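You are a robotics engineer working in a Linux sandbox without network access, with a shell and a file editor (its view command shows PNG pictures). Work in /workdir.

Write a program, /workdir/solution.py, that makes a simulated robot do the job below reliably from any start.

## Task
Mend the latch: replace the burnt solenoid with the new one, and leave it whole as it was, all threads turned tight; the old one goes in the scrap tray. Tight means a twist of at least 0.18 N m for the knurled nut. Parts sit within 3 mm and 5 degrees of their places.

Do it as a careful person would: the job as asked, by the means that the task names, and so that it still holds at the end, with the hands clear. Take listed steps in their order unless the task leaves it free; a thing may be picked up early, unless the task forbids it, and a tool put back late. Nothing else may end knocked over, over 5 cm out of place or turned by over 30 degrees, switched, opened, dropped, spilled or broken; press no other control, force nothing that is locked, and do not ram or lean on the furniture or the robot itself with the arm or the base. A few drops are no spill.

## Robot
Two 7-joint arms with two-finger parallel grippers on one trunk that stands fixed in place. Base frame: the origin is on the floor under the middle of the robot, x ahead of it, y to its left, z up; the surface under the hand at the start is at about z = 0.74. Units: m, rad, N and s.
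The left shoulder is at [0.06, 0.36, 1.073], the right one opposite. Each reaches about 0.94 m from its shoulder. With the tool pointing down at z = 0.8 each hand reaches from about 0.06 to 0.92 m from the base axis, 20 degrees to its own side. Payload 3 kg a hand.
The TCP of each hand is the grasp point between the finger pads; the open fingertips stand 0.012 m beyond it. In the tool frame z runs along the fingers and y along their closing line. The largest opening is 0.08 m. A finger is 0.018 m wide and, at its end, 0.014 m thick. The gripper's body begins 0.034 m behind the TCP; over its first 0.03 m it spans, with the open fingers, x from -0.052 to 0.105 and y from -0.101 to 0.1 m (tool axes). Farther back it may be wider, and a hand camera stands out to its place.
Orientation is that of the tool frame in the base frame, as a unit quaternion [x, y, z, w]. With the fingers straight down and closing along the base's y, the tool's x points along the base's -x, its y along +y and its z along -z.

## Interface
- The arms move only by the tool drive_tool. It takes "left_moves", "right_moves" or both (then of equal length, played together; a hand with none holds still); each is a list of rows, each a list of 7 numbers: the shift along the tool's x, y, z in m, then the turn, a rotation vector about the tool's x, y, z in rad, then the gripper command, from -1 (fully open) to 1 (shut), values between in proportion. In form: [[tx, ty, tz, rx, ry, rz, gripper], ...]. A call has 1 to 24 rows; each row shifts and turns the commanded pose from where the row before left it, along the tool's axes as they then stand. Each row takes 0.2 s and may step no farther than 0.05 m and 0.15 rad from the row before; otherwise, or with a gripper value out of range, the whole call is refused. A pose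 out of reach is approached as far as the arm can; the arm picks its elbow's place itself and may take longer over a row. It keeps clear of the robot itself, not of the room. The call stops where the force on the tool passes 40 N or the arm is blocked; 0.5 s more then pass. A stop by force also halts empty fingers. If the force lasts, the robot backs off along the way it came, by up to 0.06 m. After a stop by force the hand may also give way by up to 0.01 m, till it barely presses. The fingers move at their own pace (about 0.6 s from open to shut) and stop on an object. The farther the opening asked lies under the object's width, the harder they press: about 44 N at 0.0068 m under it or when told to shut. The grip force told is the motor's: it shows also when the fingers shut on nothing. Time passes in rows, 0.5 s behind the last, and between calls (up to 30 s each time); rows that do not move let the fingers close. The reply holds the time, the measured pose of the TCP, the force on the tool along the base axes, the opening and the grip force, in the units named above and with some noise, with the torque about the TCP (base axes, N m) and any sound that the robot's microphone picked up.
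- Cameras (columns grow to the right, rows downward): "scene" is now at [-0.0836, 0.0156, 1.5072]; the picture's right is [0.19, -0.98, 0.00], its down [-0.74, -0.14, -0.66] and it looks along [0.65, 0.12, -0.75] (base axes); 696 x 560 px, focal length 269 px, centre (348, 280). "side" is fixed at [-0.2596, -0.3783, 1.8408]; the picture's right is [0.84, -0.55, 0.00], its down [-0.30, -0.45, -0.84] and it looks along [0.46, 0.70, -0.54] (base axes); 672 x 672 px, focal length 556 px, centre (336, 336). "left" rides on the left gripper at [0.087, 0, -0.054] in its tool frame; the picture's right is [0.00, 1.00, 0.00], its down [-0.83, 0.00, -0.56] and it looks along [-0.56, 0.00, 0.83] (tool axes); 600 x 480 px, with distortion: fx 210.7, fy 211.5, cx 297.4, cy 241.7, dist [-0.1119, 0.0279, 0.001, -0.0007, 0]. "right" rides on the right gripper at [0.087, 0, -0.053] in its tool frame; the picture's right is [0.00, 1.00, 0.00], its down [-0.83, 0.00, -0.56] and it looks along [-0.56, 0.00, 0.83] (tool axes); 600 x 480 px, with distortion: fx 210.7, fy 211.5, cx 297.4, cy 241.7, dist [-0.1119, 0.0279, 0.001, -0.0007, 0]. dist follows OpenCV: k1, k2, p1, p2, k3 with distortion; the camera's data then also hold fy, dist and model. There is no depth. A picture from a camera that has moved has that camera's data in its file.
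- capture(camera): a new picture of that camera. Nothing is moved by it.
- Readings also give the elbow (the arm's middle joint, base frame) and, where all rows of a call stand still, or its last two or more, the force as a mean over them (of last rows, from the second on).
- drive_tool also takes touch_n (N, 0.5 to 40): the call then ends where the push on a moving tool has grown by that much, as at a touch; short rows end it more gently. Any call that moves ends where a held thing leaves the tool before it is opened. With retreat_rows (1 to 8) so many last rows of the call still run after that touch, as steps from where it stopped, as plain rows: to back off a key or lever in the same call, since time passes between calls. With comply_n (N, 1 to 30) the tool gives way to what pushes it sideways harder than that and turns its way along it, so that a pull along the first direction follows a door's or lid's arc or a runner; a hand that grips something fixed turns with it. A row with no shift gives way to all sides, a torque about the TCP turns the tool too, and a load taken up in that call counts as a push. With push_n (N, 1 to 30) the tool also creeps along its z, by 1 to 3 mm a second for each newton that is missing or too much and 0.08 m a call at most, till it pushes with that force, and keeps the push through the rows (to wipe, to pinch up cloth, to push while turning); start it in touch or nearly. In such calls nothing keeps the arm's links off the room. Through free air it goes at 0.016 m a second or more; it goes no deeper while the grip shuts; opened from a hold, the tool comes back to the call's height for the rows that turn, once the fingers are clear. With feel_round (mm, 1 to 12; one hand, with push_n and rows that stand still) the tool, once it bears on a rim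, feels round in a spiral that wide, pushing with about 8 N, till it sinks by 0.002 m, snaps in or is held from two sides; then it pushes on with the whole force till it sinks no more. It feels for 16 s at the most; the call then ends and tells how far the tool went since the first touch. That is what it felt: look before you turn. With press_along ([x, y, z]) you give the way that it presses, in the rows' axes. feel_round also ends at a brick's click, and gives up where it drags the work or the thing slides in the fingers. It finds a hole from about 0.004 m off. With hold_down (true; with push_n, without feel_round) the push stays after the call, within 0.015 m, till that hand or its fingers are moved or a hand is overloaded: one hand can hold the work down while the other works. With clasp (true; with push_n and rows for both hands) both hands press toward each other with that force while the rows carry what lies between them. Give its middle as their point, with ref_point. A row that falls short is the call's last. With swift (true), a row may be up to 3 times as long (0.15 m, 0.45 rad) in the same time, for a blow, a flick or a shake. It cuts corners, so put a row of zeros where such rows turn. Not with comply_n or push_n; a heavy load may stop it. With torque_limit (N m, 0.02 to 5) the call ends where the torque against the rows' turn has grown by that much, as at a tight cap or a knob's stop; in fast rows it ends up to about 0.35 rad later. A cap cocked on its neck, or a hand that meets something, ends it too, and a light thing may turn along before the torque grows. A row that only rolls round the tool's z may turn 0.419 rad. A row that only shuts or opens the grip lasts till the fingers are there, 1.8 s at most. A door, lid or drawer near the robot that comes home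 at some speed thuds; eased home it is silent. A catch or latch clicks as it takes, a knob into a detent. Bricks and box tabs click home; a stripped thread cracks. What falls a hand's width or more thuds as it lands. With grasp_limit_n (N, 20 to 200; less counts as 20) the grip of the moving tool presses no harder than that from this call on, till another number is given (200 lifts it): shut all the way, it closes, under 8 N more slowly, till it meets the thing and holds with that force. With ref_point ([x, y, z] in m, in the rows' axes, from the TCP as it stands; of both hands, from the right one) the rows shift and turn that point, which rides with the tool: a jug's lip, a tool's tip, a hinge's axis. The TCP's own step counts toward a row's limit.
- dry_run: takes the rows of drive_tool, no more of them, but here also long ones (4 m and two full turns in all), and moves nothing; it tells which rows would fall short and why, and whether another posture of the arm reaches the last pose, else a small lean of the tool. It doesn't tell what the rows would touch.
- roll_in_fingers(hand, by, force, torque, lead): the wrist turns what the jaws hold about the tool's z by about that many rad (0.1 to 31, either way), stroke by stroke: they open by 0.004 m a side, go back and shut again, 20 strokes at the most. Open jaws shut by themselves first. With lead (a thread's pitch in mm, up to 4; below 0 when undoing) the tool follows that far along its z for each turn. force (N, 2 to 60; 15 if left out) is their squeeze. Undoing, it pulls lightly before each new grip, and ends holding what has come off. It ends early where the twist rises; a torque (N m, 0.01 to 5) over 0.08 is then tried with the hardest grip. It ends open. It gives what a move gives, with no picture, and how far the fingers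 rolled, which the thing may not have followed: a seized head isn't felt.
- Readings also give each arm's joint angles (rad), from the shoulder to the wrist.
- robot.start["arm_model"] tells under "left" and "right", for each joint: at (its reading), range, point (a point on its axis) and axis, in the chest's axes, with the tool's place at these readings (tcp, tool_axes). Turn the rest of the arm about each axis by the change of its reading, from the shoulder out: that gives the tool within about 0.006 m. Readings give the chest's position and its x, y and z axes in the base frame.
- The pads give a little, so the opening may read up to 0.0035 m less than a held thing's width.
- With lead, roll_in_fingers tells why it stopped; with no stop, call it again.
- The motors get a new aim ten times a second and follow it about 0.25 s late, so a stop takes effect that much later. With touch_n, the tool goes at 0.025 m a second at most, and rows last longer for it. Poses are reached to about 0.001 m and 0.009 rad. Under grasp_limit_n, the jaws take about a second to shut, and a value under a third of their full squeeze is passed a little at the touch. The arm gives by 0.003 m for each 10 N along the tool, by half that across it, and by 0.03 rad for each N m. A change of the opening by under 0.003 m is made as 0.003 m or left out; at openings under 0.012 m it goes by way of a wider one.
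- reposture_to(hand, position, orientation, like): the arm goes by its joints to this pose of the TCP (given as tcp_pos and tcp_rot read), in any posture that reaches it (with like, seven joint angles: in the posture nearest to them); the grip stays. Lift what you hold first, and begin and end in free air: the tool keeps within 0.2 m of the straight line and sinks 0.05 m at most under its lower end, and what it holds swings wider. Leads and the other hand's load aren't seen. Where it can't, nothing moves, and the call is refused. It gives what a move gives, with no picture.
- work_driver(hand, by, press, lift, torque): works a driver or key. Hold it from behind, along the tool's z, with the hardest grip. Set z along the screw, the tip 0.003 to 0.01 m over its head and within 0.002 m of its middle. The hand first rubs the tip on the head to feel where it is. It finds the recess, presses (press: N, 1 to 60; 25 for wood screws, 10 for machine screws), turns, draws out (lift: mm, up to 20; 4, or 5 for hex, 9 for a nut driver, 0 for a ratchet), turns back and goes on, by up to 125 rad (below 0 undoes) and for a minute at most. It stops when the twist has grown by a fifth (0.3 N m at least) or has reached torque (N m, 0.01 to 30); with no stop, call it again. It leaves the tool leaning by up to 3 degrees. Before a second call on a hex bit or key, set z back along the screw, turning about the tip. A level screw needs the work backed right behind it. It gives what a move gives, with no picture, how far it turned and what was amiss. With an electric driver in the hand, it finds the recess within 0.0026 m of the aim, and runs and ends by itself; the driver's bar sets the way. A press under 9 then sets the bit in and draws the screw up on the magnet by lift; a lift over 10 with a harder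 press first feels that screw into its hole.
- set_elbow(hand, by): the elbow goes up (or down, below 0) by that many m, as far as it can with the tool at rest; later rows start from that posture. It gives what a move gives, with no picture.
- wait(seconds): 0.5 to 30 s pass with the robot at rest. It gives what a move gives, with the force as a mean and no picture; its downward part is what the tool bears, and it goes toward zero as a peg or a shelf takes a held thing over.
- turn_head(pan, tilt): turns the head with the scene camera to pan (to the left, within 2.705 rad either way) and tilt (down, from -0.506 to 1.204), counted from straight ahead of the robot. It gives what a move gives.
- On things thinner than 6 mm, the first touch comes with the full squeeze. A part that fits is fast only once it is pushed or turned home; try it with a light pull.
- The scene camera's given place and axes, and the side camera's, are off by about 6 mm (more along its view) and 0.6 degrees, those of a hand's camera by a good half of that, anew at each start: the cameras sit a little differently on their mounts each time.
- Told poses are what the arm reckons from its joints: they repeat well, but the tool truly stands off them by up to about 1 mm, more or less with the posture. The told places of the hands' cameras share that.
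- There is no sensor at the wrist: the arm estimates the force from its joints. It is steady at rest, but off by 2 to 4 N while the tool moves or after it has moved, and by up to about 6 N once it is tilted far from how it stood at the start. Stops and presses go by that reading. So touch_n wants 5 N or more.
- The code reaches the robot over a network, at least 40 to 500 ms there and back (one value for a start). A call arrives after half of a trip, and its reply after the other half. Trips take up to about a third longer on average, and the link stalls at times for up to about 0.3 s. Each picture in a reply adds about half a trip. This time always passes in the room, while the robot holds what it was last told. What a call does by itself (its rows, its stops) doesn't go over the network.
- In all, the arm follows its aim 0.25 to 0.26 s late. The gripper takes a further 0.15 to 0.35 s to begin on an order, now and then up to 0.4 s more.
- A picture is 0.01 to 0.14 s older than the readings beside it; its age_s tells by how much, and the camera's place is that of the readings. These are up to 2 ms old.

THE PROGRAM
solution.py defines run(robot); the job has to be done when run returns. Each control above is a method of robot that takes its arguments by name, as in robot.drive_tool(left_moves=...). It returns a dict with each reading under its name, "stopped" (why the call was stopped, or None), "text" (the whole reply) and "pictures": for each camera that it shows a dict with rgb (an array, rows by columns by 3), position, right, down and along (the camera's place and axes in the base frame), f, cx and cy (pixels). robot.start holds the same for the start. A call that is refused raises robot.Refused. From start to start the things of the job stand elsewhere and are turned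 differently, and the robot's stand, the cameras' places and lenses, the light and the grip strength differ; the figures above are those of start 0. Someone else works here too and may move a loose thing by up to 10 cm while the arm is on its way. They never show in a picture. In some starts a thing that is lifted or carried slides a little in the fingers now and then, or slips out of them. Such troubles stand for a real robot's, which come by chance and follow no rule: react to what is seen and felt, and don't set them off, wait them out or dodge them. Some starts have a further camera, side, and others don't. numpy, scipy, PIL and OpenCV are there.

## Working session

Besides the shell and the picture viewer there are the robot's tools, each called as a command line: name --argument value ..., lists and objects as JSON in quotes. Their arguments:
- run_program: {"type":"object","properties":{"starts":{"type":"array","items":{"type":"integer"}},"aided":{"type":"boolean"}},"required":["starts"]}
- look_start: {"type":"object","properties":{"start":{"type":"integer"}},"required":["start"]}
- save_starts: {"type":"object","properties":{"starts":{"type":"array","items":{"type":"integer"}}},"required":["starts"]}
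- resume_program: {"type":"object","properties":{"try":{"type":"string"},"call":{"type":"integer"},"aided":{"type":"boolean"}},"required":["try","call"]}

Start 0 reads:
t: 0.0
left_tcp_pos: [0.5463, 0.3754, 1.0869]
left_tcp_rot: [0.0, 1.0, 0.0, 0.0]
left_ft_force: [0.0, 0.0, 0.0]
left_ft_torque: [0.0, 0.0, 0.0]
left_opening: 0.0799
left_finger_force: 0.0
left_joint angles: [-0.03, -0.194, -0.002, 2.248, 0.0, 1.089, -0.031]
left_elbow: [0.08, 0.361, 1.399]
right_tcp_pos: [0.6757, -0.1279, 1.0084]
right_tcp_rot: [0.0, 1.0, -0.001, -0.001]
right_ft_force: [0.0, 0.0, 0.0]
right_ft_torque: [0.0, 0.0, 0.0]
right_opening: 0.0799
right_finger_force: 0.1
right_joint angles: [0.297, 0.389, 0.073, 1.702, -0.033, 1.054, 0.38]
right_elbow: [0.2458, -0.2971, 1.334]
chest position: [-0.0, -0.0001, 1.0729]
chest axes: [[1.0, 0.0, 0.0], [0.0, 1.0, 0.0], [0.0, 0.0, 1.0]]
head pan, tilt: [0.192, 0.853]
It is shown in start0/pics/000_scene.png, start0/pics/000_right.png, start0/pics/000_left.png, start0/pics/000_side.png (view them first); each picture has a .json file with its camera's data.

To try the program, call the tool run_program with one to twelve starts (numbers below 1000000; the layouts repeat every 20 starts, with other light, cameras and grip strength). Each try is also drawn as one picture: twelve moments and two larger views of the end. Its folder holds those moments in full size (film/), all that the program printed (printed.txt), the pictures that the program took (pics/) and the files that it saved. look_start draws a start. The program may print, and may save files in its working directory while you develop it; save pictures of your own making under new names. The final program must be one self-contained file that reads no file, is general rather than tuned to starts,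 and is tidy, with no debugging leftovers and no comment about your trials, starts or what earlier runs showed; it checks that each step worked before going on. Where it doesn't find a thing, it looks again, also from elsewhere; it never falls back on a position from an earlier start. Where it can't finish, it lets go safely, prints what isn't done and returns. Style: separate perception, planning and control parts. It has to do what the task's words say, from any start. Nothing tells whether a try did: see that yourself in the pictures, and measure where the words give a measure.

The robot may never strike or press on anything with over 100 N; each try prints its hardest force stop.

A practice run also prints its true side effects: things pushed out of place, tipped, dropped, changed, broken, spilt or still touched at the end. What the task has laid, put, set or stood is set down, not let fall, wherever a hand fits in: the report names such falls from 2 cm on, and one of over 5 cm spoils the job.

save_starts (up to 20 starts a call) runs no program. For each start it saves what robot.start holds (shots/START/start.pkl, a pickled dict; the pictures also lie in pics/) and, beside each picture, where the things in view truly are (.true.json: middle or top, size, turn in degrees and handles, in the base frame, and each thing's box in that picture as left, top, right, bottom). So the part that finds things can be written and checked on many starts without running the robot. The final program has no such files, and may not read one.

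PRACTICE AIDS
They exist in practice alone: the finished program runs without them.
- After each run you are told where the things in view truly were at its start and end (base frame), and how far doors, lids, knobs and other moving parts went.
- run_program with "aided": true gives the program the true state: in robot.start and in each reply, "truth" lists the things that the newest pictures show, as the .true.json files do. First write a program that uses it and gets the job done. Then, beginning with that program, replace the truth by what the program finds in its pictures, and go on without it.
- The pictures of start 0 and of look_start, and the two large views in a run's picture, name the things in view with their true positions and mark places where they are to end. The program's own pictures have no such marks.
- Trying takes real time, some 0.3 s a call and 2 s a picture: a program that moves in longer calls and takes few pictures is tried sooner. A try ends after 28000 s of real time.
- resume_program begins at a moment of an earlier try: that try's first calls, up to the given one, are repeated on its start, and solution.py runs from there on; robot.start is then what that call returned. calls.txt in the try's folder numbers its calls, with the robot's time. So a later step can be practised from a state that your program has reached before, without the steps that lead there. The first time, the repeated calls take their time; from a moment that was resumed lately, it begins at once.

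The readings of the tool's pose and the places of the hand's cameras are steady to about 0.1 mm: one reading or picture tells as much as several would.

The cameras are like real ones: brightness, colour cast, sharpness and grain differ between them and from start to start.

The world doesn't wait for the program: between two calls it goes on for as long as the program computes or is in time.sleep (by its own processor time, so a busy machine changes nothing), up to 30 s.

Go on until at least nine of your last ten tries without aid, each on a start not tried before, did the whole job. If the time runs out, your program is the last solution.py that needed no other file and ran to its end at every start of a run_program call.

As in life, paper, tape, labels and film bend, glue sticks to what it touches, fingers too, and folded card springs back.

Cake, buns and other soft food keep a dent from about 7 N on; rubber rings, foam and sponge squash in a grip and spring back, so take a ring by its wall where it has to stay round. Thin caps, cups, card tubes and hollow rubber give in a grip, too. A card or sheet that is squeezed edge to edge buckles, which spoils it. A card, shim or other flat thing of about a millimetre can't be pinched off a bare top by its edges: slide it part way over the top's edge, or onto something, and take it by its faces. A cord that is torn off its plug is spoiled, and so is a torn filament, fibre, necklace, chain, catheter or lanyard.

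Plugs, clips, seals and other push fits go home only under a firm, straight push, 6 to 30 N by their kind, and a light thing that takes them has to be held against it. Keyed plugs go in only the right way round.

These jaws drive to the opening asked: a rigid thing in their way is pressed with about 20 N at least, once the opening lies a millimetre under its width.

```bash
cd /workdir; ls -laR . | head -50; cat start0/pics/*.json; nproc; free -g; python3 -c "import sys,numpy,scipy,cv2,PIL; print(sys.version,numpy.__version__,scipy.__version__,cv2.__version__)"; pip list 2>/dev/null
```

```text
.:
total 16
drwxr-xr-x  4 agent agent 4096 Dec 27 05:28 .
drwxr-xr-x 22 root  root  4096 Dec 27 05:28 ..
drwxr-xr-x  2 agent agent 4096 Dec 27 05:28 pics
drwxr-xr-x  3 agent agent 4096 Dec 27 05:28 start0

./pics:
total 8
drwxr-xr-x 2 agent agent 4096 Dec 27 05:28 .
drwxr-xr-x 4 agent agent 4096 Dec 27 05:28 ..

./start0:
total 12
drwxr-xr-x 3 agent agent 4096 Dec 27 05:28 .
drwxr-xr-x 4 agent agent 4096 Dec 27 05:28 ..
drwxr-xr-x 2 agent agent 4096 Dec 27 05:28 pics

./start0/pics:
total 1824
drwxr-xr-x 2 agent agent   4096 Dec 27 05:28 .
drwxr-xr-x 3 agent agent   4096 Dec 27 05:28 ..
-rw-r--r-- 1 agent agent    272 Jan  1  1970 000_left.json
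-rw-r--r-- 1 agent agent 326780 Jan  1  1970 000_left.png
-rw-r--r-- 1 agent agent    275 Jan  1  1970 000_right.json
-rw-r--r-- 1 agent agent 314783 Jan  1  1970 000_right.png
-rw-r--r-- 1 agent agent    198 Jan  1  1970 000_scene.json
-rw-r--r-- 1 agent agent 596250 Jan  1  1970 000_scene.png
-rw-r--r-- 1 agent agent    199 Jan  1  1970 000_side.json
-rw-r--r-- 1 agent agent 598196 Jan  1  1970 000_side.png
{"position": [0.459, 0.3752, 1.1407], "right": [-0.0002, 1.0, -0.0014], "down": [0.8275, 0.0009, 0.5614], "along": [0.5614, -0.001, -0.8275], "f": 210.7, "cx": 297.4, "cy": 241.7, "fy": 211.5, "dist": [-0.1119, 0.0279, 0.001, -0.0007, 0], "model": "radial", "age_s": 0.04}{"position": [0.5891, -0.1272, 1.0625], "right": [0.0001, 1.0, -0.0022], "down": [0.8283, 0.0012, 0.5603], "along": [0.5603, -0.0019, -0.8283], "f": 210.7, "cx": 297.4, "cy": 241.7, "fy": 211.5, "dist": [-0.1119, 0.0279, 0.001, -0.0007, 0], "model": "radial", "age_s": 0.033}{"position": [-0.0836, 0.0156, 1.5072], "right": [0.1902, -0.9817, 0.0], "down": [-0.7399, -0.1434, -0.6573], "along": [0.6453, 0.125, -0.7536], "f": 269.0, "cx": 348.0, "cy": 280.0, "age_s": 0.027}{"position": [-0.2596, -0.3783, 1.8408], "right": [0.8375, -0.5465, 0.0], "down": [-0.2953, -0.4526, -0.8414], "along": [0.4598, 0.7046, -0.5404], "f": 556.2, "cx": 336.0, "cy": 336.0, "age_s": 0.05}2
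               total        used        free      shared  buff/cache   available
Mem:               3           0           3           0           0           3
Swap:              0           0           0
3.13.15 (main, Aug  5 2026, 12:25:43) [GCC 15.3.0] 2.3.5 1.16.1 4.12.0
```

View /workdir/start0/pics/000_scene.png

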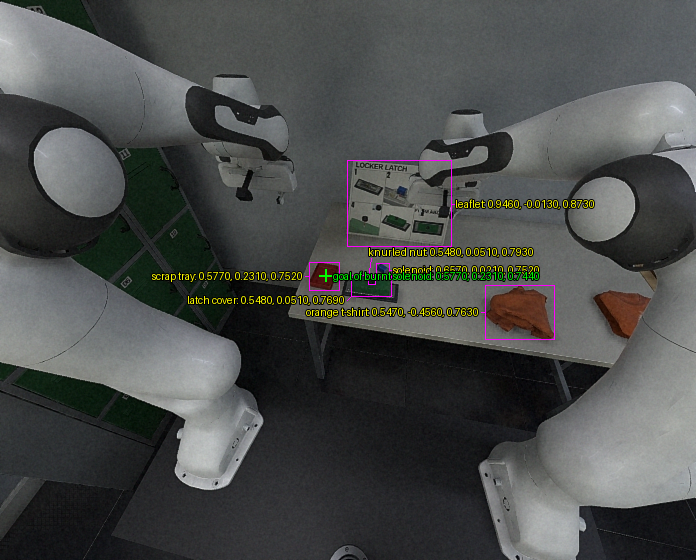

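View /workdir/start0/pics/000_right.png

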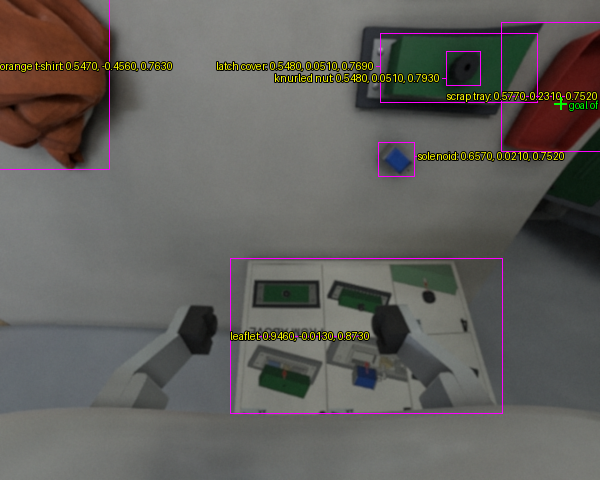

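View /workdir/start0/pics/000_left.png

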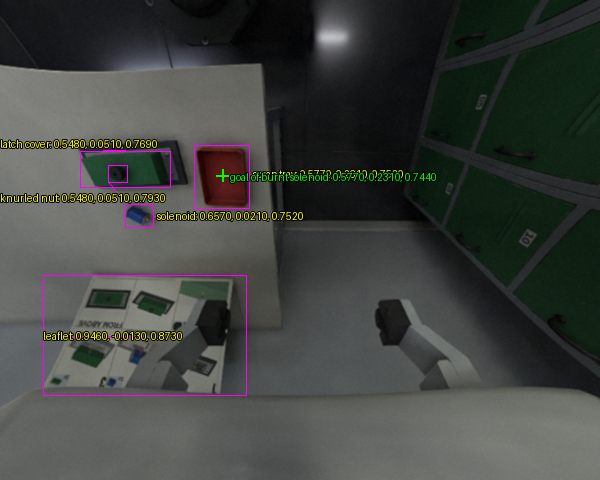

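View /workdir/start0/pics/000_side.png

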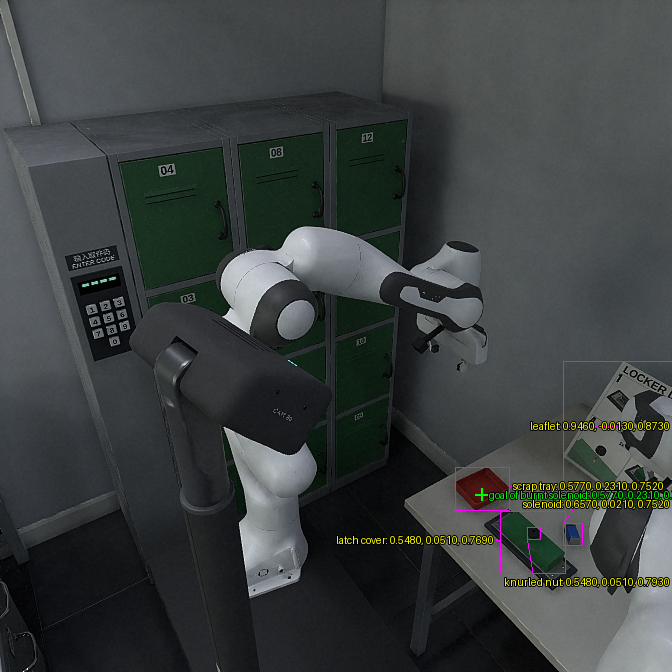

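save_starts --starts '[0,1,2,3,4,5,6,7,8,9,10,11,12,13,14,15,16,17,18,19]'

```text
shots/0: start.pkl, pics/000_scene.true.json, pics/000_right.true.json, pics/000_left.true.json, pics/000_side.true.json
shots/1: start.pkl, pics/000_scene.true.json, pics/000_right.true.json, pics/000_left.true.json, pics/000_side.true.json
shots/2: start.pkl, pics/000_scene.true.json, pics/000_right.true.json, pics/000_left.true.json, pics/000_side.true.json
shots/3: start.pkl, pics/000_scene.true.json, pics/000_right.true.json, pics/000_left.true.json, pics/000_side.true.json
shots/4: start.pkl, pics/000_scene.true.json, pics/000_right.true.json, pics/000_left.true.json, pics/000_side.true.json
shots/5: start.pkl, pics/000_scene.true.json, pics/000_right.true.json, pics/000_left.true.json, pics/000_side.true.json
shots/6: start.pkl, pics/000_scene.true.json, pics/000_right.true.json, pics/000_left.true.json, pics/000_side.true.json
shots/7: start.pkl, pics/000_scene.true.json, pics/000_right.true.json, pics/000_left.true.json, pics/000_side.true.json
shots/8: start.pkl, pics/000_scene.true.json, pics/000_right.true.json, pics/000_left.true.json, pics/000_side.true.json
shots/9: start.pkl, pics/000_scene.true.json, pics/000_right.true.json, pics/000_left.true.json, pics/000_side.true.json
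shots/10: start.pkl, pics/000_scene.true.json, pics/000_right.true.json, pics/000_left.true.json, pics/000_side.true.json
shots/11: start.pkl, pics/000_scene.true.json, pics/000_right.true.json, pics/000_left.true.json, pics/000_side.true.json
shots/12: start.pkl, pics/000_scene.true.json, pics/000_right.true.json, pics/000_left.true.json, pics/000_side.true.json
shots/13: start.pkl, pics/000_scene.true.json, pics/000_right.true.json, pics/000_left.true.json, pics/000_side.true.json
shots/14: start.pkl, pics/000_scene.true.json, pics/000_right.true.json, pics/000_left.true.json, pics/000_side.true.json
shots/15: start.pkl, pics/000_scene.true.json, pics/000_right.true.json, pics/000_left.true.json, pics/000_side.true.json
shots/16: start.pkl, pics/000_scene.true.json, pics/000_right.true.json, pics/000_left.true.json, pics/000_side.true.json
shots/17: start.pkl, pics/000_scene.true.json, pics/000_right.true.json, pics/000_left.true.json, pics/000_side.true.json
shots/18: start.pkl, pics/000_scene.true.json, pics/000_right.true.json, pics/000_left.true.json, pics/000_side.true.json
shots/19: start.pkl, pics/000_scene.true.json, pics/000_right.true.json, pics/000_left.true.json, pics/000_side.true.json
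```

```bash
cd /workdir; ls -R shots/0; cat shots/0/pics/000_scene.true.json; echo; python3 -c "
import pickle
s=pickle.load(open('shots/0/start.pkl','rb'))
for k,v in s.items():
    if k=='pictures':
        for c,p in v.items(): print(c,{a:(b if a!='rgb' else b.shape) for a,b in p.items()})
    else: print(k,':',v)
"
python3 - <<'E'
import json,glob
for i in range(20):
    d={}
    for f in glob.glob(f'/workdir/shots/{i}/pics/*.true.json'):
        j=json.load(open(f))
        for t in (j if isinstance(j,list) else j.get('things',j)):
            d[t['name']]=t
    print(i)
    for k,t in d.items():
        print('   ',{a:b for a,b in t.items() if a!='box'})
E
```

```text
shots/0:
pics
start.pkl

shots/0/pics:
000_left.json
000_left.png
000_left.true.json
000_right.json
000_right.png
000_right.true.json
000_scene.json
000_scene.png
000_scene.true.json
000_side.json
000_side.png
000_side.true.json
{"time_s": 0.0, "things": [{"name": "solenoid", "centre": [0.657, 0.021, 0.752], "size": [0.052, 0.024, 0.024], "yaw": -125.0, "tilt": 0, "foot_top_z": [0.74, 0.764], "box": [376, 263, 389, 275]}, {"name": "latch cover", "centre": [0.548, 0.051, 0.769], "size": [0.136, 0.052, 0.032], "yaw": -90.0, "tilt": 0, "foot_top_z": [0.753, 0.785], "box": [351, 275, 391, 296]}, {"name": "knurled nut", "centre": [0.548, 0.051, 0.793], "size": [0.026, 0.026, 0.016], "yaw": -90.0, "tilt": 0, "foot_top_z": [0.785, 0.801], "box": [368, 277, 375, 284]}, {"name": "scrap tray", "top": [0.577, 0.231, 0.744], "size": [0.104, 0.079], "yaw": -4.0}, {"name": "leaflet", "centre": [0.946, -0.013, 0.873], "size": [0.42, 0.193, 0.265], "yaw": -91.0, "tilt": 0, "foot_top_z": [0.74, 1.005], "box": [347, 160, 451, 246]}, {"name": "scrap tray", "centre": [0.577, 0.231, 0.752], "size": [0.11, 0.085, 0.025],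 "yaw": -4.0, "tilt": 0, "foot_top_z": [0.74, 0.765], "box": [309, 262, 339, 290]}, {"name": "orange t-shirt", "centre": [0.547, -0.456, 0.763], "corners": [[0.449, -0.533, 0.754], [0.602, -0.555, 0.763], [0.652, -0.463, 0.742], [0.506, -0.343, 0.745]], "top_z": 0.799, "own_corners": [[0.458, -0.476, 0.742], [0.528, -0.535, 0.755], [0.602, -0.544, 0.751], [0.512, -0.355, 0.741]], "lies_open": 0.24, "neck": [0.654, -0.489, 0.754], "box": [485, 285, 554, 339]}]}
stopped : None
text : t: 0.0
left_tcp_pos: [0.5463, 0.3754, 1.0869]
left_tcp_rot: [0.0, 1.0, 0.0, 0.0]
left_ft_force: [0.0, 0.0, 0.0]
left_ft_torque: [0.0, 0.0, 0.0]
left_opening: 0.0799
left_finger_force: 0.0
left_joint angles: [-0.03, -0.194, -0.002, 2.248, 0.0, 1.089, -0.031]
left_elbow: [0.08, 0.361, 1.399]
right_tcp_pos: [0.6757, -0.1279, 1.0084]
right_tcp_rot: [0.0, 1.0, -0.001, -0.001]
right_ft_force: [0.0, 0.0, 0.0]
right_ft_torque: [0.0, 0.0, 0.0]
right_opening: 0.0799
right_finger_force: 0.1
right_joint angles: [0.297, 0.389, 0.073, 1.702, -0.033, 1.054, 0.38]
right_elbow: [0.2458, -0.2971, 1.334]
chest position: [-0.0, -0.0001, 1.0729]
chest axes: [[1.0, 0.0, 0.0], [0.0, 1.0, 0.0], [0.0, 0.0, 1.0]]
head pan, tilt: [0.192, 0.853]
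t : 0.0
left_tcp_pos : [0.5463, 0.3754, 1.0869]
left_tcp_rot : [0.0, 1.0, 0.0, 0.0]
left_ft_force : [0.0, 0.0, 0.0]
left_ft_torque : [0.0, 0.0, 0.0]
left_opening : 0.0799
left_finger_force : 0.0
left_joint angles : [-0.03, -0.194, -0.002, 2.248, 0.0, 1.089, -0.031]
left_elbow : [0.08, 0.361, 1.399]
right_tcp_pos : [0.6757, -0.1279, 1.0084]
right_tcp_rot : [0.0, 1.0, -0.001, -0.001]
right_ft_force : [0.0, 0.0, 0.0]
right_ft_torque : [0.0, 0.0, 0.0]
right_opening : 0.0799
right_finger_force : 0.1
right_joint angles : [0.297, 0.389, 0.073, 1.702, -0.033, 1.054, 0.38]
right_elbow : [0.2458, -0.2971, 1.334]
chest position : [-0.0, -0.0001, 1.0729]
chest axes : [[1.0, 0.0, 0.0], [0.0, 1.0, 0.0], [0.0, 0.0, 1.0]]
head pan, tilt : [0.192, 0.853]
scene {'position': array([-0.0836,  0.0156,  1.5072]), 'right': array([ 0.1902, -0.9817,  0.    ]), 'down': array([-0.7399, -0.1434, -0.6573]), 'along': array([ 0.6453,  0.125 , -0.7536]), 'f': 269.0, 'cx': 348.0, 'cy': 280.0, 'age_s': 0.027, 'rgb': (560, 696, 3)}
right {'position': array([ 0.5891, -0.1272,  1.0625]), 'right': array([ 1.0e-04,  1.0e+00, -2.2e-03]), 'down': array([0.8283, 0.0012, 0.5603]), 'along': array([ 0.5603, -0.0019, -0.8283]), 'f': 210.7, 'cx': 297.4, 'cy': 241.7, 'fy': 211.5, 'dist': array([-0.1119,  0.0279,  0.001 , -0.0007,  0.    ]), 'model': 'radial', 'age_s': 0.033, 'rgb': (480, 600, 3)}
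left {'position': array([0.459 , 0.3752, 1.1407]), 'right': array([-2.0e-04,  1.0e+00, -1.4e-03]), 'down': array([0.8275, 0.0009, 0.5614]), 'along': array([ 0.5614, -0.001 , -0.8275]), 'f': 210.7, 'cx': 297.4, 'cy': 241.7, 'fy': 211.5, 'dist': array([-0.1119,  0.0279,  0.001 , -0.0007,  0.    ]), 'model': 'radial', 'age_s': 0.04, 'rgb': (480, 600, 3)}
side {'position': array([-0.2596, -0.3783,  1.8408]), 'right': array([ 0.8375, -0.5465,  0.    ]), 'down': array([-0.2953, -0.4526, -0.8414]), 'along': array([ 0.4598,  0.7046, -0.5404]), 'f': 556.2, 'cx': 336.0, 'cy': 336.0, 'age_s': 0.05, 'rgb': (672, 672, 3)}
arm_model : {'left': {'at': [-0.02932, -0.19391, -0.00227, 2.24729, -0.00017, 1.08821, -0.03072], 'range': [[-2.86234, 2.86234], [-1.72788, 1.72788], [-2.86234, 2.86234], [0.10472, 3.03687], [-2.86234, 2.86234], [-0.57596, 3.12414], [-3.64774, 2.07694]], 'point': [[0.06, 0.36, 0.0], [0.06, 0.36, 0.0], [-0.0009, 0.3582, 0.3101], [0.08, 0.3608, 0.326], [0.4583, 0.3727, 0.2209], [0.4583, 0.3727, 0.2209], [0.5462, 0.3754, 0.1139]], 'axis': [[0.0, 0.0, -1.0], [-0.0294, 0.9996, 0.0], [0.1927, 0.0057, -0.9812], [-0.0316, 0.9995, -0.0004], [-0.8854, -0.0278, 0.464], [-0.0315, 0.9995, -0.0003], [0.0, 0.0003, 1.0]], 'slides': [False, False, False, False, False, False, False], 'tcp': [0.5462, 0.3754, 0.0139], 'tool_axes': [[-1.0, -0.0008, 0.0], [-0.0008, 1.0, -0.0003], [0.0, -0.0003, -1.0]]}, 'right': {'at': [0.29688, 0.38868, 0.0733, 1.70205, -0.03281, 1.05348, 0.38013], 'range': [[-2.86234, 2.86234], [-1.72788, 1.72788], [-2.86234, 2.86234], [0.10472, 3.03687], [-2.86234, 2.86234], [-0.57596, 3.12414], [-3.64774, 2.07694]], 'point': [[0.06, -0.36, 0.0], [0.06, -0.36, 0.0], [0.1745, -0.325, 0.2924], [0.2456, -0.2969, 0.2612], [0.5941, -0.1603, 0.1425], [0.5941, -0.1603, 0.1425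], [0.6757, -0.1277, 0.0353]], 'axis': [[0.0, 0.0, 1.0], [-0.2925, 0.9563, 0.0], [0.3625, 0.1109, 0.9254], [-0.3565, 0.9339, 0.0278], [0.8063, 0.3226, -0.4958], [-0.3718, 0.9283, -0.0007], [-0.0011, -0.0012, -1.0]], 'slides': [False, False, False, False, False, False, False], 'tcp': [0.6756, -0.1279, -0.0647], 'tool_axes': [[-1.0, -0.0008, 0.0011], [-0.0008, 1.0, -0.0012], [-0.0011, -0.0012, -1.0]]}}
0
    {'name': 'solenoid', 'centre': [0.657, 0.021, 0.752], 'size': [0.052, 0.024, 0.024], 'yaw': -125.0, 'tilt': 0, 'foot_top_z': [0.74, 0.764]}
    {'name': 'latch cover', 'centre': [0.548, 0.051, 0.769], 'size': [0.136, 0.052, 0.032], 'yaw': -90.0, 'tilt': 0, 'foot_top_z': [0.753, 0.785]}
    {'name': 'knurled nut', 'centre': [0.548, 0.051, 0.793], 'size': [0.026, 0.026, 0.016], 'yaw': -90.0, 'tilt': 0, 'foot_top_z': [0.785, 0.801]}
    {'name': 'scrap tray', 'centre': [0.577, 0.231, 0.752], 'size': [0.11, 0.085, 0.025], 'yaw': -4.0, 'tilt': 0, 'foot_top_z': [0.74, 0.765]}
    {'name': 'leaflet', 'centre': [0.946, -0.013, 0.873], 'size': [0.42, 0.193, 0.265], 'yaw': -91.0, 'tilt': 0, 'foot_top_z': [0.74, 1.005]}
    {'name': 'orange t-shirt', 'centre': [0.547, -0.456, 0.763], 'corners': [[0.449, -0.533, 0.754], [0.602, -0.555, 0.763], [0.652, -0.463, 0.742], [0.506, -0.343, 0.745]], 'top_z': 0.799, 'own_corners': [[0.458, -0.476, 0.742], [0.528, -0.535, 0.755], [0.602, -0.544, 0.751], [0.512, -0.355, 0.741]], 'lies_open': 0.24, 'neck': [0.654, -0.489, 0.754]}
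1
    {'name': 'solenoid', 'centre': [0.485, -0.136, 0.752], 'size': [0.052, 0.024, 0.024], 'yaw': 149.0, 'tilt': 0, 'foot_top_z': [0.74, 0.764]}
    {'name': 'latch cover', 'centre': [0.398, -0.099, 0.769], 'size': [0.136, 0.052, 0.032], 'yaw': -90.0, 'tilt': 0, 'foot_top_z': [0.753, 0.785]}
    {'name': 'knurled nut', 'centre': [0.398, -0.099, 0.793], 'size': [0.026, 0.026, 0.016], 'yaw': -90.0, 'tilt': 0, 'foot_top_z': [0.785, 0.801]}
    {'name': 'scrap tray', 'centre': [0.302, -0.103, 0.752], 'size': [0.11, 0.085, 0.025], 'yaw': -80.0, 'tilt': 0, 'foot_top_z': [0.74, 0.765]}
    {'name': 'orange t-shirt', 'centre': [0.397, -0.606, 0.763], 'corners': [[0.299, -0.683, 0.754], [0.453, -0.705, 0.763], [0.502, -0.613, 0.742], [0.357, -0.493, 0.745]], 'top_z': 0.799, 'own_corners': [[0.308, -0.626, 0.742], [0.378, -0.685, 0.755], [0.452, -0.694, 0.751], [0.362, -0.505, 0.741]], 'lies_open': 0.24, 'neck': [0.504, -0.639, 0.754]}
2
    {'name': 'solenoid', 'centre': [0.468, -0.105, 0.752], 'size': [0.052, 0.024, 0.024], 'yaw': 164.0, 'tilt': 0, 'foot_top_z': [0.74, 0.764]}
    {'name': 'latch cover', 'centre': [0.398, 0.051, 0.769], 'size': [0.136, 0.052, 0.032], 'yaw': -90.0, 'tilt': 0, 'foot_top_z': [0.753, 0.785]}
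    {'name': 'knurled nut', 'centre': [0.398, 0.051, 0.793], 'size': [0.026, 0.026, 0.016], 'yaw': -90.0, 'tilt': 0, 'foot_top_z': [0.785, 0.801]}
    {'name': 'scrap tray', 'centre': [0.377, 0.203, 0.752], 'size': [0.11, 0.085, 0.025], 'yaw': 14.0, 'tilt': 0, 'foot_top_z': [0.74, 0.765]}
    {'name': 'leaflet', 'centre': [0.678, -0.055, 0.873], 'size': [0.42, 0.193, 0.265], 'yaw': -71.0, 'tilt': 0, 'foot_top_z': [0.74, 1.005]}
    {'name': 'orange t-shirt', 'centre': [0.397, -0.456, 0.763], 'corners': [[0.299, -0.533, 0.754], [0.453, -0.555, 0.763], [0.502, -0.463, 0.742], [0.356, -0.343, 0.745]], 'top_z': 0.799, 'own_corners': [[0.308, -0.476, 0.742], [0.378, -0.535, 0.755], [0.452, -0.544, 0.751], [0.362, -0.355, 0.741]], 'lies_open': 0.24, 'neck': [0.504, -0.489, 0.754]}
3
    {'name': 'solenoid', 'centre': [0.387, -0.186, 0.752], 'size': [0.052, 0.024, 0.024], 'yaw': 102.0, 'tilt': 0, 'foot_top_z': [0.74, 0.764]}
    {'name': 'latch cover', 'centre': [0.398, 0.051, 0.769], 'size': [0.136, 0.052, 0.032], 'yaw': -90.0, 'tilt': 0, 'foot_top_z': [0.753, 0.785]}
    {'name': 'knurled nut', 'centre': [0.398, 0.051, 0.793], 'size': [0.026, 0.026, 0.016], 'yaw': -90.0, 'tilt': 0, 'foot_top_z': [0.785, 0.801]}
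    {'name': 'scrap tray', 'centre': [0.522, 0.1, 0.752], 'size': [0.11, 0.085, 0.025], 'yaw': 23.0, 'tilt': 0, 'foot_top_z': [0.74, 0.765]}
    {'name': 'leaflet', 'centre': [0.804, 0.018, 0.873], 'size': [0.42, 0.193, 0.265], 'yaw': -95.0, 'tilt': 0, 'foot_top_z': [0.74, 1.005]}
    {'name': 'orange t-shirt', 'centre': [0.397, -0.456, 0.763], 'corners': [[0.299, -0.533, 0.754], [0.453, -0.555, 0.763], [0.502, -0.463, 0.742], [0.356, -0.343, 0.745]], 'top_z': 0.799, 'own_corners': [[0.308, -0.476, 0.742], [0.378, -0.535, 0.755], [0.452, -0.544, 0.751], [0.362, -0.355, 0.741]], 'lies_open': 0.24, 'neck': [0.504, -0.489, 0.754]}
4
    {'name': 'solenoid', 'centre': [0.595, -0.215, 0.752], 'size': [0.052, 0.024, 0.024], 'yaw': -165.0, 'tilt': 0, 'foot_top_z': [0.74, 0.764]}
    {'name': 'latch cover', 'centre': [0.498, 0.001, 0.769], 'size': [0.136, 0.052, 0.032], 'yaw': -90.0, 'tilt': 0, 'foot_top_z': [0.753, 0.785]}
    {'name': 'knurled nut', 'centre': [0.498, 0.001, 0.793], 'size': [0.026, 0.026, 0.016], 'yaw': -90.0, 'tilt': 0, 'foot_top_z': [0.785, 0.801]}
    {'name': 'scrap tray', 'centre': [0.508, 0.16, 0.752], 'size': [0.11, 0.085, 0.025], 'yaw': -6.0, 'tilt': 0, 'foot_top_z': [0.74, 0.765]}
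    {'name': 'leaflet', 'centre': [0.774, 0.021, 0.873], 'size': [0.42, 0.193, 0.265], 'yaw': -80.0, 'tilt': 0, 'foot_top_z': [0.74, 1.005]}
    {'name': 'orange t-shirt', 'centre': [0.497, -0.506, 0.763], 'corners': [[0.399, -0.583, 0.754], [0.553, -0.605, 0.763], [0.602, -0.513, 0.742], [0.456, -0.393, 0.745]], 'top_z': 0.799, 'own_corners': [[0.408, -0.526, 0.742], [0.478, -0.585, 0.755], [0.552, -0.594, 0.751], [0.462, -0.405, 0.741]], 'lies_open': 0.24, 'neck': [0.604, -0.539, 0.754]}
5
    {'name': 'solenoid', 'centre': [0.408, -0.209, 0.752], 'size': [0.052, 0.024, 0.024], 'yaw': 124.0, 'tilt': 0, 'foot_top_z': [0.74, 0.764]}
    {'name': 'latch cover', 'centre': [0.398, -0.049, 0.769], 'size': [0.136, 0.052, 0.032], 'yaw': -90.0, 'tilt': 0, 'foot_top_z': [0.753, 0.785]}
    {'name': 'knurled nut', 'centre': [0.398, -0.049, 0.793], 'size': [0.026, 0.026, 0.016], 'yaw': -90.0, 'tilt': 0, 'foot_top_z': [0.785, 0.801]}
    {'name': 'scrap tray', 'centre': [0.429, 0.112, 0.752], 'size': [0.11, 0.085, 0.025], 'yaw': 18.0, 'tilt': 0, 'foot_top_z': [0.74, 0.765]}
    {'name': 'leaflet', 'centre': [0.77, -0.099, 0.873], 'size': [0.42, 0.193, 0.265], 'yaw': -74.0, 'tilt': 0, 'foot_top_z': [0.74, 1.005]}
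    {'name': 'orange t-shirt', 'centre': [0.397, -0.556, 0.763], 'corners': [[0.299, -0.633, 0.754], [0.453, -0.655, 0.763], [0.502, -0.563, 0.742], [0.356, -0.443, 0.745]], 'top_z': 0.799, 'own_corners': [[0.308, -0.576, 0.742], [0.378, -0.635, 0.755], [0.452, -0.644, 0.751], [0.362, -0.455, 0.741]], 'lies_open': 0.24, 'neck': [0.504, -0.589, 0.754]}
6
    {'name': 'solenoid', 'centre': [0.374, -0.065, 0.752], 'size': [0.052, 0.024, 0.024], 'yaw': -28.0, 'tilt': 0, 'foot_top_z': [0.74, 0.764]}
    {'name': 'latch cover', 'centre': [0.448, -0.049, 0.769], 'size': [0.136, 0.052, 0.032], 'yaw': -90.0, 'tilt': 0, 'foot_top_z': [0.753, 0.785]}
    {'name': 'knurled nut', 'centre': [0.448, -0.049, 0.793], 'size': [0.026, 0.026, 0.016], 'yaw': -90.0, 'tilt': 0, 'foot_top_z': [0.785, 0.801]}
    {'name': 'scrap tray', 'centre': [0.434, 0.143, 0.752], 'size': [0.11, 0.085, 0.025], 'yaw': -14.0, 'tilt': 0, 'foot_top_z': [0.74, 0.765]}
    {'name': 'leaflet', 'centre': [0.848, -0.118, 0.873], 'size': [0.42, 0.193, 0.265], 'yaw': -98.0, 'tilt': 0, 'foot_top_z': [0.74, 1.005]}
7
    {'name': 'solenoid', 'centre': [0.598, -0.005, 0.752], 'size': [0.052, 0.024, 0.024], 'yaw': -117.0, 'tilt': 0, 'foot_top_z': [0.74, 0.764]}
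    {'name': 'latch cover', 'centre': [0.498, 0.101, 0.769], 'size': [0.136, 0.052, 0.032], 'yaw': -90.0, 'tilt': 0, 'foot_top_z': [0.753, 0.785]}
    {'name': 'knurled nut', 'centre': [0.498, 0.101, 0.793], 'size': [0.026, 0.026, 0.016], 'yaw': -90.0, 'tilt': 0, 'foot_top_z': [0.785, 0.801]}
    {'name': 'scrap tray', 'centre': [0.532, 0.273, 0.752], 'size': [0.11, 0.085, 0.025], 'yaw': 1.0, 'tilt': 0, 'foot_top_z': [0.74, 0.765]}
    {'name': 'leaflet', 'centre': [0.839, 0.02, 0.873], 'size': [0.42, 0.193, 0.265], 'yaw': -79.0, 'tilt': 0, 'foot_top_z': [0.74, 1.005]}
    {'name': 'orange t-shirt', 'centre': [0.497, -0.406, 0.763], 'corners': [[0.399, -0.483, 0.754], [0.553, -0.505, 0.763], [0.602, -0.413, 0.742], [0.456, -0.293, 0.745]], 'top_z': 0.799, 'own_corners': [[0.408, -0.426, 0.742], [0.478, -0.485, 0.755], [0.552, -0.494, 0.751], [0.462, -0.305, 0.741]], 'lies_open': 0.24, 'neck': [0.604, -0.439, 0.754]}
8
    {'name': 'solenoid', 'centre': [0.38, -0.258, 0.752], 'size': [0.052, 0.024, 0.024], 'yaw': 87.0, 'tilt': 0, 'foot_top_z': [0.74, 0.764]}
    {'name': 'latch cover', 'centre': [0.398, -0.049, 0.769], 'size': [0.136, 0.052, 0.032], 'yaw': -90.0, 'tilt': 0, 'foot_top_z': [0.753, 0.785]}
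    {'name': 'knurled nut', 'centre': [0.398, -0.049, 0.793], 'size': [0.026, 0.026, 0.016], 'yaw': -90.0, 'tilt': 0, 'foot_top_z': [0.785, 0.801]}
    {'name': 'scrap tray', 'centre': [0.403, 0.142, 0.752], 'size': [0.11, 0.085, 0.025], 'yaw': 5.0, 'tilt': 0, 'foot_top_z': [0.74, 0.765]}
    {'name': 'leaflet', 'centre': [0.749, -0.074, 0.873], 'size': [0.42, 0.193, 0.265], 'yaw': -73.0, 'tilt': 0, 'foot_top_z': [0.74, 1.005]}
    {'name': 'orange t-shirt', 'centre': [0.397, -0.556, 0.763], 'corners': [[0.299, -0.633, 0.754], [0.453, -0.655, 0.763], [0.502, -0.563, 0.742], [0.356, -0.443, 0.745]], 'top_z': 0.799, 'own_corners': [[0.308, -0.576, 0.742], [0.378, -0.635, 0.755], [0.452, -0.644, 0.751], [0.362, -0.455, 0.741]], 'lies_open': 0.24, 'neck': [0.504, -0.589, 0.754]}
9
    {'name': 'solenoid', 'centre': [0.578, 0.034, 0.752], 'size': [0.052, 0.024, 0.024], 'yaw': 26.0, 'tilt': 0, 'foot_top_z': [0.74, 0.764]}
    {'name': 'latch cover', 'centre': [0.498, 0.001, 0.769], 'size': [0.136, 0.052, 0.032], 'yaw': -90.0, 'tilt': 0, 'foot_top_z': [0.753, 0.785]}
    {'name': 'knurled nut', 'centre': [0.498, 0.001, 0.793], 'size': [0.026, 0.026, 0.016], 'yaw': -90.0, 'tilt': 0, 'foot_top_z': [0.785, 0.801]}
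    {'name': 'scrap tray', 'centre': [0.477, 0.168, 0.752], 'size': [0.11, 0.085, 0.025], 'yaw': -14.0, 'tilt': 0, 'foot_top_z': [0.74, 0.765]}
    {'name': 'leaflet', 'centre': [0.781, -0.051, 0.873], 'size': [0.42, 0.193, 0.265], 'yaw': -106.0, 'tilt': 0, 'foot_top_z': [0.74, 1.005]}
10
    {'name': 'solenoid', 'centre': [0.489, -0.016, 0.752], 'size': [0.052, 0.024, 0.024], 'yaw': 37.0, 'tilt': 0, 'foot_top_z': [0.74, 0.764]}
    {'name': 'latch cover', 'centre': [0.398, 0.001, 0.769], 'size': [0.136, 0.052, 0.032], 'yaw': -90.0, 'tilt': 0, 'foot_top_z': [0.753, 0.785]}
    {'name': 'knurled nut', 'centre': [0.398, 0.001, 0.793], 'size': [0.026, 0.026, 0.016], 'yaw': -90.0, 'tilt': 0, 'foot_top_z': [0.785, 0.801]}
    {'name': 'scrap tray', 'centre': [0.415, 0.189, 0.752], 'size': [0.11, 0.085, 0.025], 'yaw': -13.0, 'tilt': 0, 'foot_top_z': [0.74, 0.765]}
    {'name': 'leaflet', 'centre': [0.747, -0.114, 0.873], 'size': [0.42, 0.193, 0.265], 'yaw': -82.0, 'tilt': 0, 'foot_top_z': [0.74, 1.005]}
11
    {'name': 'solenoid', 'centre': [0.33, -0.002, 0.752], 'size': [0.052, 0.024, 0.024], 'yaw': 58.0, 'tilt': 0, 'foot_top_z': [0.74, 0.764]}
    {'name': 'latch cover', 'centre': [0.398, 0.001, 0.769], 'size': [0.136, 0.052, 0.032], 'yaw': -90.0, 'tilt': 0, 'foot_top_z': [0.753, 0.785]}
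    {'name': 'knurled nut', 'centre': [0.398, 0.001, 0.793], 'size': [0.026, 0.026, 0.016], 'yaw': -90.0, 'tilt': 0, 'foot_top_z': [0.785, 0.801]}
    {'name': 'scrap tray', 'centre': [0.343, 0.176, 0.752], 'size': [0.11, 0.085, 0.025], 'yaw': -32.0, 'tilt': 0, 'foot_top_z': [0.74, 0.765]}
    {'name': 'leaflet', 'centre': [0.667, -0.017, 0.873], 'size': [0.42, 0.193, 0.265], 'yaw': -74.0, 'tilt': 0, 'foot_top_z': [0.74, 1.005]}
12
    {'name': 'solenoid', 'centre': [0.341, -0.153, 0.752], 'size': [0.052, 0.024, 0.024], 'yaw': -22.0, 'tilt': 0, 'foot_top_z': [0.74, 0.764]}
    {'name': 'latch cover', 'centre': [0.398, 0.001, 0.769], 'size': [0.136, 0.052, 0.032], 'yaw': -90.0, 'tilt': 0, 'foot_top_z': [0.753, 0.785]}
    {'name': 'knurled nut', 'centre': [0.398, 0.001, 0.793], 'size': [0.026, 0.026, 0.016], 'yaw': -90.0, 'tilt': 0, 'foot_top_z': [0.785, 0.801]}
    {'name': 'scrap tray', 'centre': [0.473, 0.152, 0.752], 'size': [0.11, 0.085, 0.025], 'yaw': -32.0, 'tilt': 0, 'foot_top_z': [0.74, 0.765]}
    {'name': 'leaflet', 'centre': [0.765, -0.059, 0.873], 'size': [0.42, 0.193, 0.265], 'yaw': -79.0, 'tilt': 0, 'foot_top_z': [0.74, 1.005]}
    {'name': 'orange t-shirt', 'centre': [0.397, -0.506, 0.763], 'corners': [[0.299, -0.583, 0.754], [0.452, -0.605, 0.763], [0.502, -0.513, 0.742], [0.356, -0.393, 0.745]], 'top_z': 0.799, 'own_corners': [[0.308, -0.526, 0.742], [0.378, -0.585, 0.755], [0.452, -0.594, 0.751], [0.362, -0.405, 0.741]], 'lies_open': 0.24, 'neck': [0.504, -0.539, 0.754]}
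13
    {'name': 'solenoid', 'centre': [0.462, -0.207, 0.752], 'size': [0.052, 0.024, 0.024], 'yaw': 60.0, 'tilt': 0, 'foot_top_z': [0.74, 0.764]}
    {'name': 'latch cover', 'centre': [0.498, 0.051, 0.769], 'size': [0.136, 0.052, 0.032], 'yaw': -90.0, 'tilt': 0, 'foot_top_z': [0.753, 0.785]}
    {'name': 'knurled nut', 'centre': [0.498, 0.051, 0.793], 'size': [0.026, 0.026, 0.016], 'yaw': -90.0, 'tilt': 0, 'foot_top_z': [0.785, 0.801]}
    {'name': 'scrap tray', 'centre': [0.507, 0.24, 0.752], 'size': [0.11, 0.085, 0.025], 'yaw': -4.0, 'tilt': 0, 'foot_top_z': [0.74, 0.765]}
    {'name': 'orange t-shirt', 'centre': [0.497, -0.456, 0.763], 'corners': [[0.399, -0.533, 0.754], [0.553, -0.555, 0.763], [0.602, -0.463, 0.742], [0.456, -0.343, 0.745]], 'top_z': 0.799, 'own_corners': [[0.408, -0.476, 0.742], [0.478, -0.535, 0.755], [0.552, -0.544, 0.751], [0.462, -0.355, 0.741]], 'lies_open': 0.24, 'neck': [0.604, -0.489, 0.754]}
    {'name': 'leaflet', 'centre': [0.841, 0.061, 0.873], 'size': [0.42, 0.193, 0.265], 'yaw': -82.0, 'tilt': 0, 'foot_top_z': [0.74, 1.005]}
14
    {'name': 'solenoid', 'centre': [0.624, 0.02, 0.752], 'size': [0.052, 0.024, 0.024], 'yaw': 111.0, 'tilt': 0, 'foot_top_z': [0.74, 0.764]}
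    {'name': 'latch cover', 'centre': [0.548, -0.049, 0.769], 'size': [0.136, 0.052, 0.032], 'yaw': -90.0, 'tilt': 0, 'foot_top_z': [0.753, 0.785]}
    {'name': 'knurled nut', 'centre': [0.548, -0.049, 0.793], 'size': [0.026, 0.026, 0.016], 'yaw': -90.0, 'tilt': 0, 'foot_top_z': [0.785, 0.801]}
    {'name': 'scrap tray', 'centre': [0.568, 0.135, 0.752], 'size': [0.11, 0.085, 0.025], 'yaw': -20.0, 'tilt': 0, 'foot_top_z': [0.74, 0.765]}
    {'name': 'leaflet', 'centre': [0.829, -0.134, 0.873], 'size': [0.42, 0.193, 0.265], 'yaw': -83.0, 'tilt': 0, 'foot_top_z': [0.74, 1.005]}
    {'name': 'orange t-shirt', 'centre': [0.547, -0.556, 0.763], 'corners': [[0.449, -0.633, 0.754], [0.603, -0.655, 0.763], [0.652, -0.563, 0.742], [0.506, -0.443, 0.745]], 'top_z': 0.799, 'own_corners': [[0.458, -0.576, 0.742], [0.528, -0.635, 0.755], [0.602, -0.644, 0.751], [0.512, -0.455, 0.741]], 'lies_open': 0.24, 'neck': [0.654, -0.589, 0.754]}
15
    {'name': 'solenoid', 'centre': [0.603, -0.112, 0.752], 'size': [0.052, 0.024, 0.024], 'yaw': -116.0, 'tilt': 0, 'foot_top_z': [0.74, 0.764]}
    {'name': 'latch cover', 'centre': [0.448, -0.049, 0.769], 'size': [0.136, 0.052, 0.032], 'yaw': -90.0, 'tilt': 0, 'foot_top_z': [0.753, 0.785]}
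    {'name': 'knurled nut', 'centre': [0.448, -0.049, 0.793], 'size': [0.026, 0.026, 0.016], 'yaw': -90.0, 'tilt': 0, 'foot_top_z': [0.785, 0.801]}
    {'name': 'scrap tray', 'centre': [0.419, 0.121, 0.752], 'size': [0.11, 0.085, 0.025], 'yaw': -31.0, 'tilt': 0, 'foot_top_z': [0.74, 0.765]}
    {'name': 'leaflet', 'centre': [0.792, -0.112, 0.873], 'size': [0.42, 0.193, 0.265], 'yaw': -81.0, 'tilt': 0, 'foot_top_z': [0.74, 1.005]}
    {'name': 'orange t-shirt', 'centre': [0.447, -0.556, 0.763], 'corners': [[0.349, -0.633, 0.754], [0.503, -0.655, 0.763], [0.552, -0.563, 0.742], [0.406, -0.443, 0.745]], 'top_z': 0.799, 'own_corners': [[0.358, -0.576, 0.742], [0.428, -0.635, 0.755], [0.502, -0.644, 0.751], [0.412, -0.455, 0.741]], 'lies_open': 0.24, 'neck': [0.554, -0.589, 0.754]}
16
    {'name': 'solenoid', 'centre': [0.443, -0.136, 0.752], 'size': [0.052, 0.024, 0.024], 'yaw': 105.0, 'tilt': 0, 'foot_top_z': [0.74, 0.764]}
    {'name': 'latch cover', 'centre': [0.448, 0.001, 0.769], 'size': [0.136, 0.052, 0.032], 'yaw': -90.0, 'tilt': 0, 'foot_top_z': [0.753, 0.785]}
    {'name': 'knurled nut', 'centre': [0.448, 0.001, 0.793], 'size': [0.026, 0.026, 0.016], 'yaw': -90.0, 'tilt': 0, 'foot_top_z': [0.785, 0.801]}
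    {'name': 'scrap tray', 'centre': [0.408, 0.146, 0.752], 'size': [0.11, 0.085, 0.025], 'yaw': -2.0, 'tilt': 0, 'foot_top_z': [0.74, 0.765]}
    {'name': 'leaflet', 'centre': [0.766, 0.011, 0.873], 'size': [0.42, 0.193, 0.265], 'yaw': -82.0, 'tilt': 0, 'foot_top_z': [0.74, 1.005]}
    {'name': 'orange t-shirt', 'centre': [0.447, -0.506, 0.763], 'corners': [[0.349, -0.583, 0.754], [0.502, -0.605, 0.763], [0.552, -0.513, 0.742], [0.406, -0.393, 0.745]], 'top_z': 0.799, 'own_corners': [[0.358, -0.526, 0.742], [0.428, -0.585, 0.755], [0.502, -0.594, 0.751], [0.412, -0.405, 0.741]], 'lies_open': 0.24, 'neck': [0.554, -0.539, 0.754]}
17
    {'name': 'solenoid', 'centre': [0.36, 0.056, 0.752], 'size': [0.052, 0.024, 0.024], 'yaw': -108.0, 'tilt': 0, 'foot_top_z': [0.74, 0.764]}
    {'name': 'latch cover', 'centre': [0.448, 0.051, 0.769], 'size': [0.136, 0.052, 0.032], 'yaw': -90.0, 'tilt': 0, 'foot_top_z': [0.753, 0.785]}
    {'name': 'knurled nut', 'centre': [0.448, 0.051, 0.793], 'size': [0.026, 0.026, 0.016], 'yaw': -90.0, 'tilt': 0, 'foot_top_z': [0.785, 0.801]}
    {'name': 'scrap tray', 'centre': [0.5, 0.201, 0.752], 'size': [0.11, 0.085, 0.025], 'yaw': -19.0, 'tilt': 0, 'foot_top_z': [0.74, 0.765]}
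    {'name': 'leaflet', 'centre': [0.784, -0.059, 0.873], 'size': [0.42, 0.193, 0.265], 'yaw': -74.0, 'tilt': 0, 'foot_top_z': [0.74, 1.005]}
    {'name': 'orange t-shirt', 'centre': [0.447, -0.456, 0.763], 'corners': [[0.349, -0.533, 0.754], [0.503, -0.555, 0.763], [0.552, -0.463, 0.742], [0.406, -0.343, 0.745]], 'top_z': 0.799, 'own_corners': [[0.358, -0.476, 0.742], [0.428, -0.535, 0.755], [0.502, -0.544, 0.751], [0.412, -0.355, 0.741]], 'lies_open': 0.24, 'neck': [0.554, -0.489, 0.754]}
18
    {'name': 'solenoid', 'centre': [0.542, 0.041, 0.752], 'size': [0.052, 0.024, 0.024], 'yaw': -81.0, 'tilt': 0, 'foot_top_z': [0.74, 0.764]}
    {'name': 'latch cover', 'centre': [0.448, 0.001, 0.769], 'size': [0.136, 0.052, 0.032], 'yaw': -90.0, 'tilt': 0, 'foot_top_z': [0.753, 0.785]}
    {'name': 'knurled nut', 'centre': [0.448, 0.001, 0.793], 'size': [0.026, 0.026, 0.016], 'yaw': -90.0, 'tilt': 0, 'foot_top_z': [0.785, 0.801]}
    {'name': 'scrap tray', 'centre': [0.413, 0.155, 0.752], 'size': [0.11, 0.085, 0.025], 'yaw': 13.0, 'tilt': 0, 'foot_top_z': [0.74, 0.765]}
    {'name': 'leaflet', 'centre': [0.722, -0.031, 0.873], 'size': [0.42, 0.193, 0.265], 'yaw': -104.0, 'tilt': 0, 'foot_top_z': [0.74, 1.005]}
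    {'name': 'orange t-shirt', 'centre': [0.447, -0.506, 0.763], 'corners': [[0.349, -0.583, 0.754], [0.503, -0.605, 0.763], [0.552, -0.513, 0.742], [0.406, -0.393, 0.745]], 'top_z': 0.799, 'own_corners': [[0.358, -0.526, 0.742], [0.428, -0.585, 0.755], [0.502, -0.594, 0.751], [0.412, -0.405, 0.741]], 'lies_open': 0.24, 'neck': [0.554, -0.539, 0.754]}
19
    {'name': 'solenoid', 'centre': [0.335, -0.211, 0.752], 'size': [0.052, 0.024, 0.024], 'yaw': 121.0, 'tilt': 0, 'foot_top_z': [0.74, 0.764]}
    {'name': 'latch cover', 'centre': [0.398, 0.051, 0.769], 'size': [0.136, 0.052, 0.032], 'yaw': -90.0, 'tilt': 0, 'foot_top_z': [0.753, 0.785]}
    {'name': 'knurled nut', 'centre': [0.398, 0.051, 0.793], 'size': [0.026, 0.026, 0.016], 'yaw': -90.0, 'tilt': 0, 'foot_top_z': [0.785, 0.801]}
    {'name': 'scrap tray', 'centre': [0.327, 0.202, 0.752], 'size': [0.11, 0.085, 0.025], 'yaw': -7.0, 'tilt': 0, 'foot_top_z': [0.74, 0.765]}
    {'name': 'leaflet', 'centre': [0.744, 0.063, 0.873], 'size': [0.42, 0.193, 0.265], 'yaw': -75.0, 'tilt': 0, 'foot_top_z': [0.74, 1.005]}
    {'name': 'orange t-shirt', 'centre': [0.397, -0.456, 0.763], 'corners': [[0.299, -0.533, 0.754], [0.453, -0.555, 0.763], [0.502, -0.463, 0.742], [0.356, -0.343, 0.745]], 'top_z': 0.799, 'own_corners': [[0.308, -0.476, 0.742], [0.378, -0.535, 0.755], [0.452, -0.544, 0.751], [0.362, -0.355, 0.741]], 'lies_open': 0.24, 'neck': [0.504, -0.489, 0.754]}
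```

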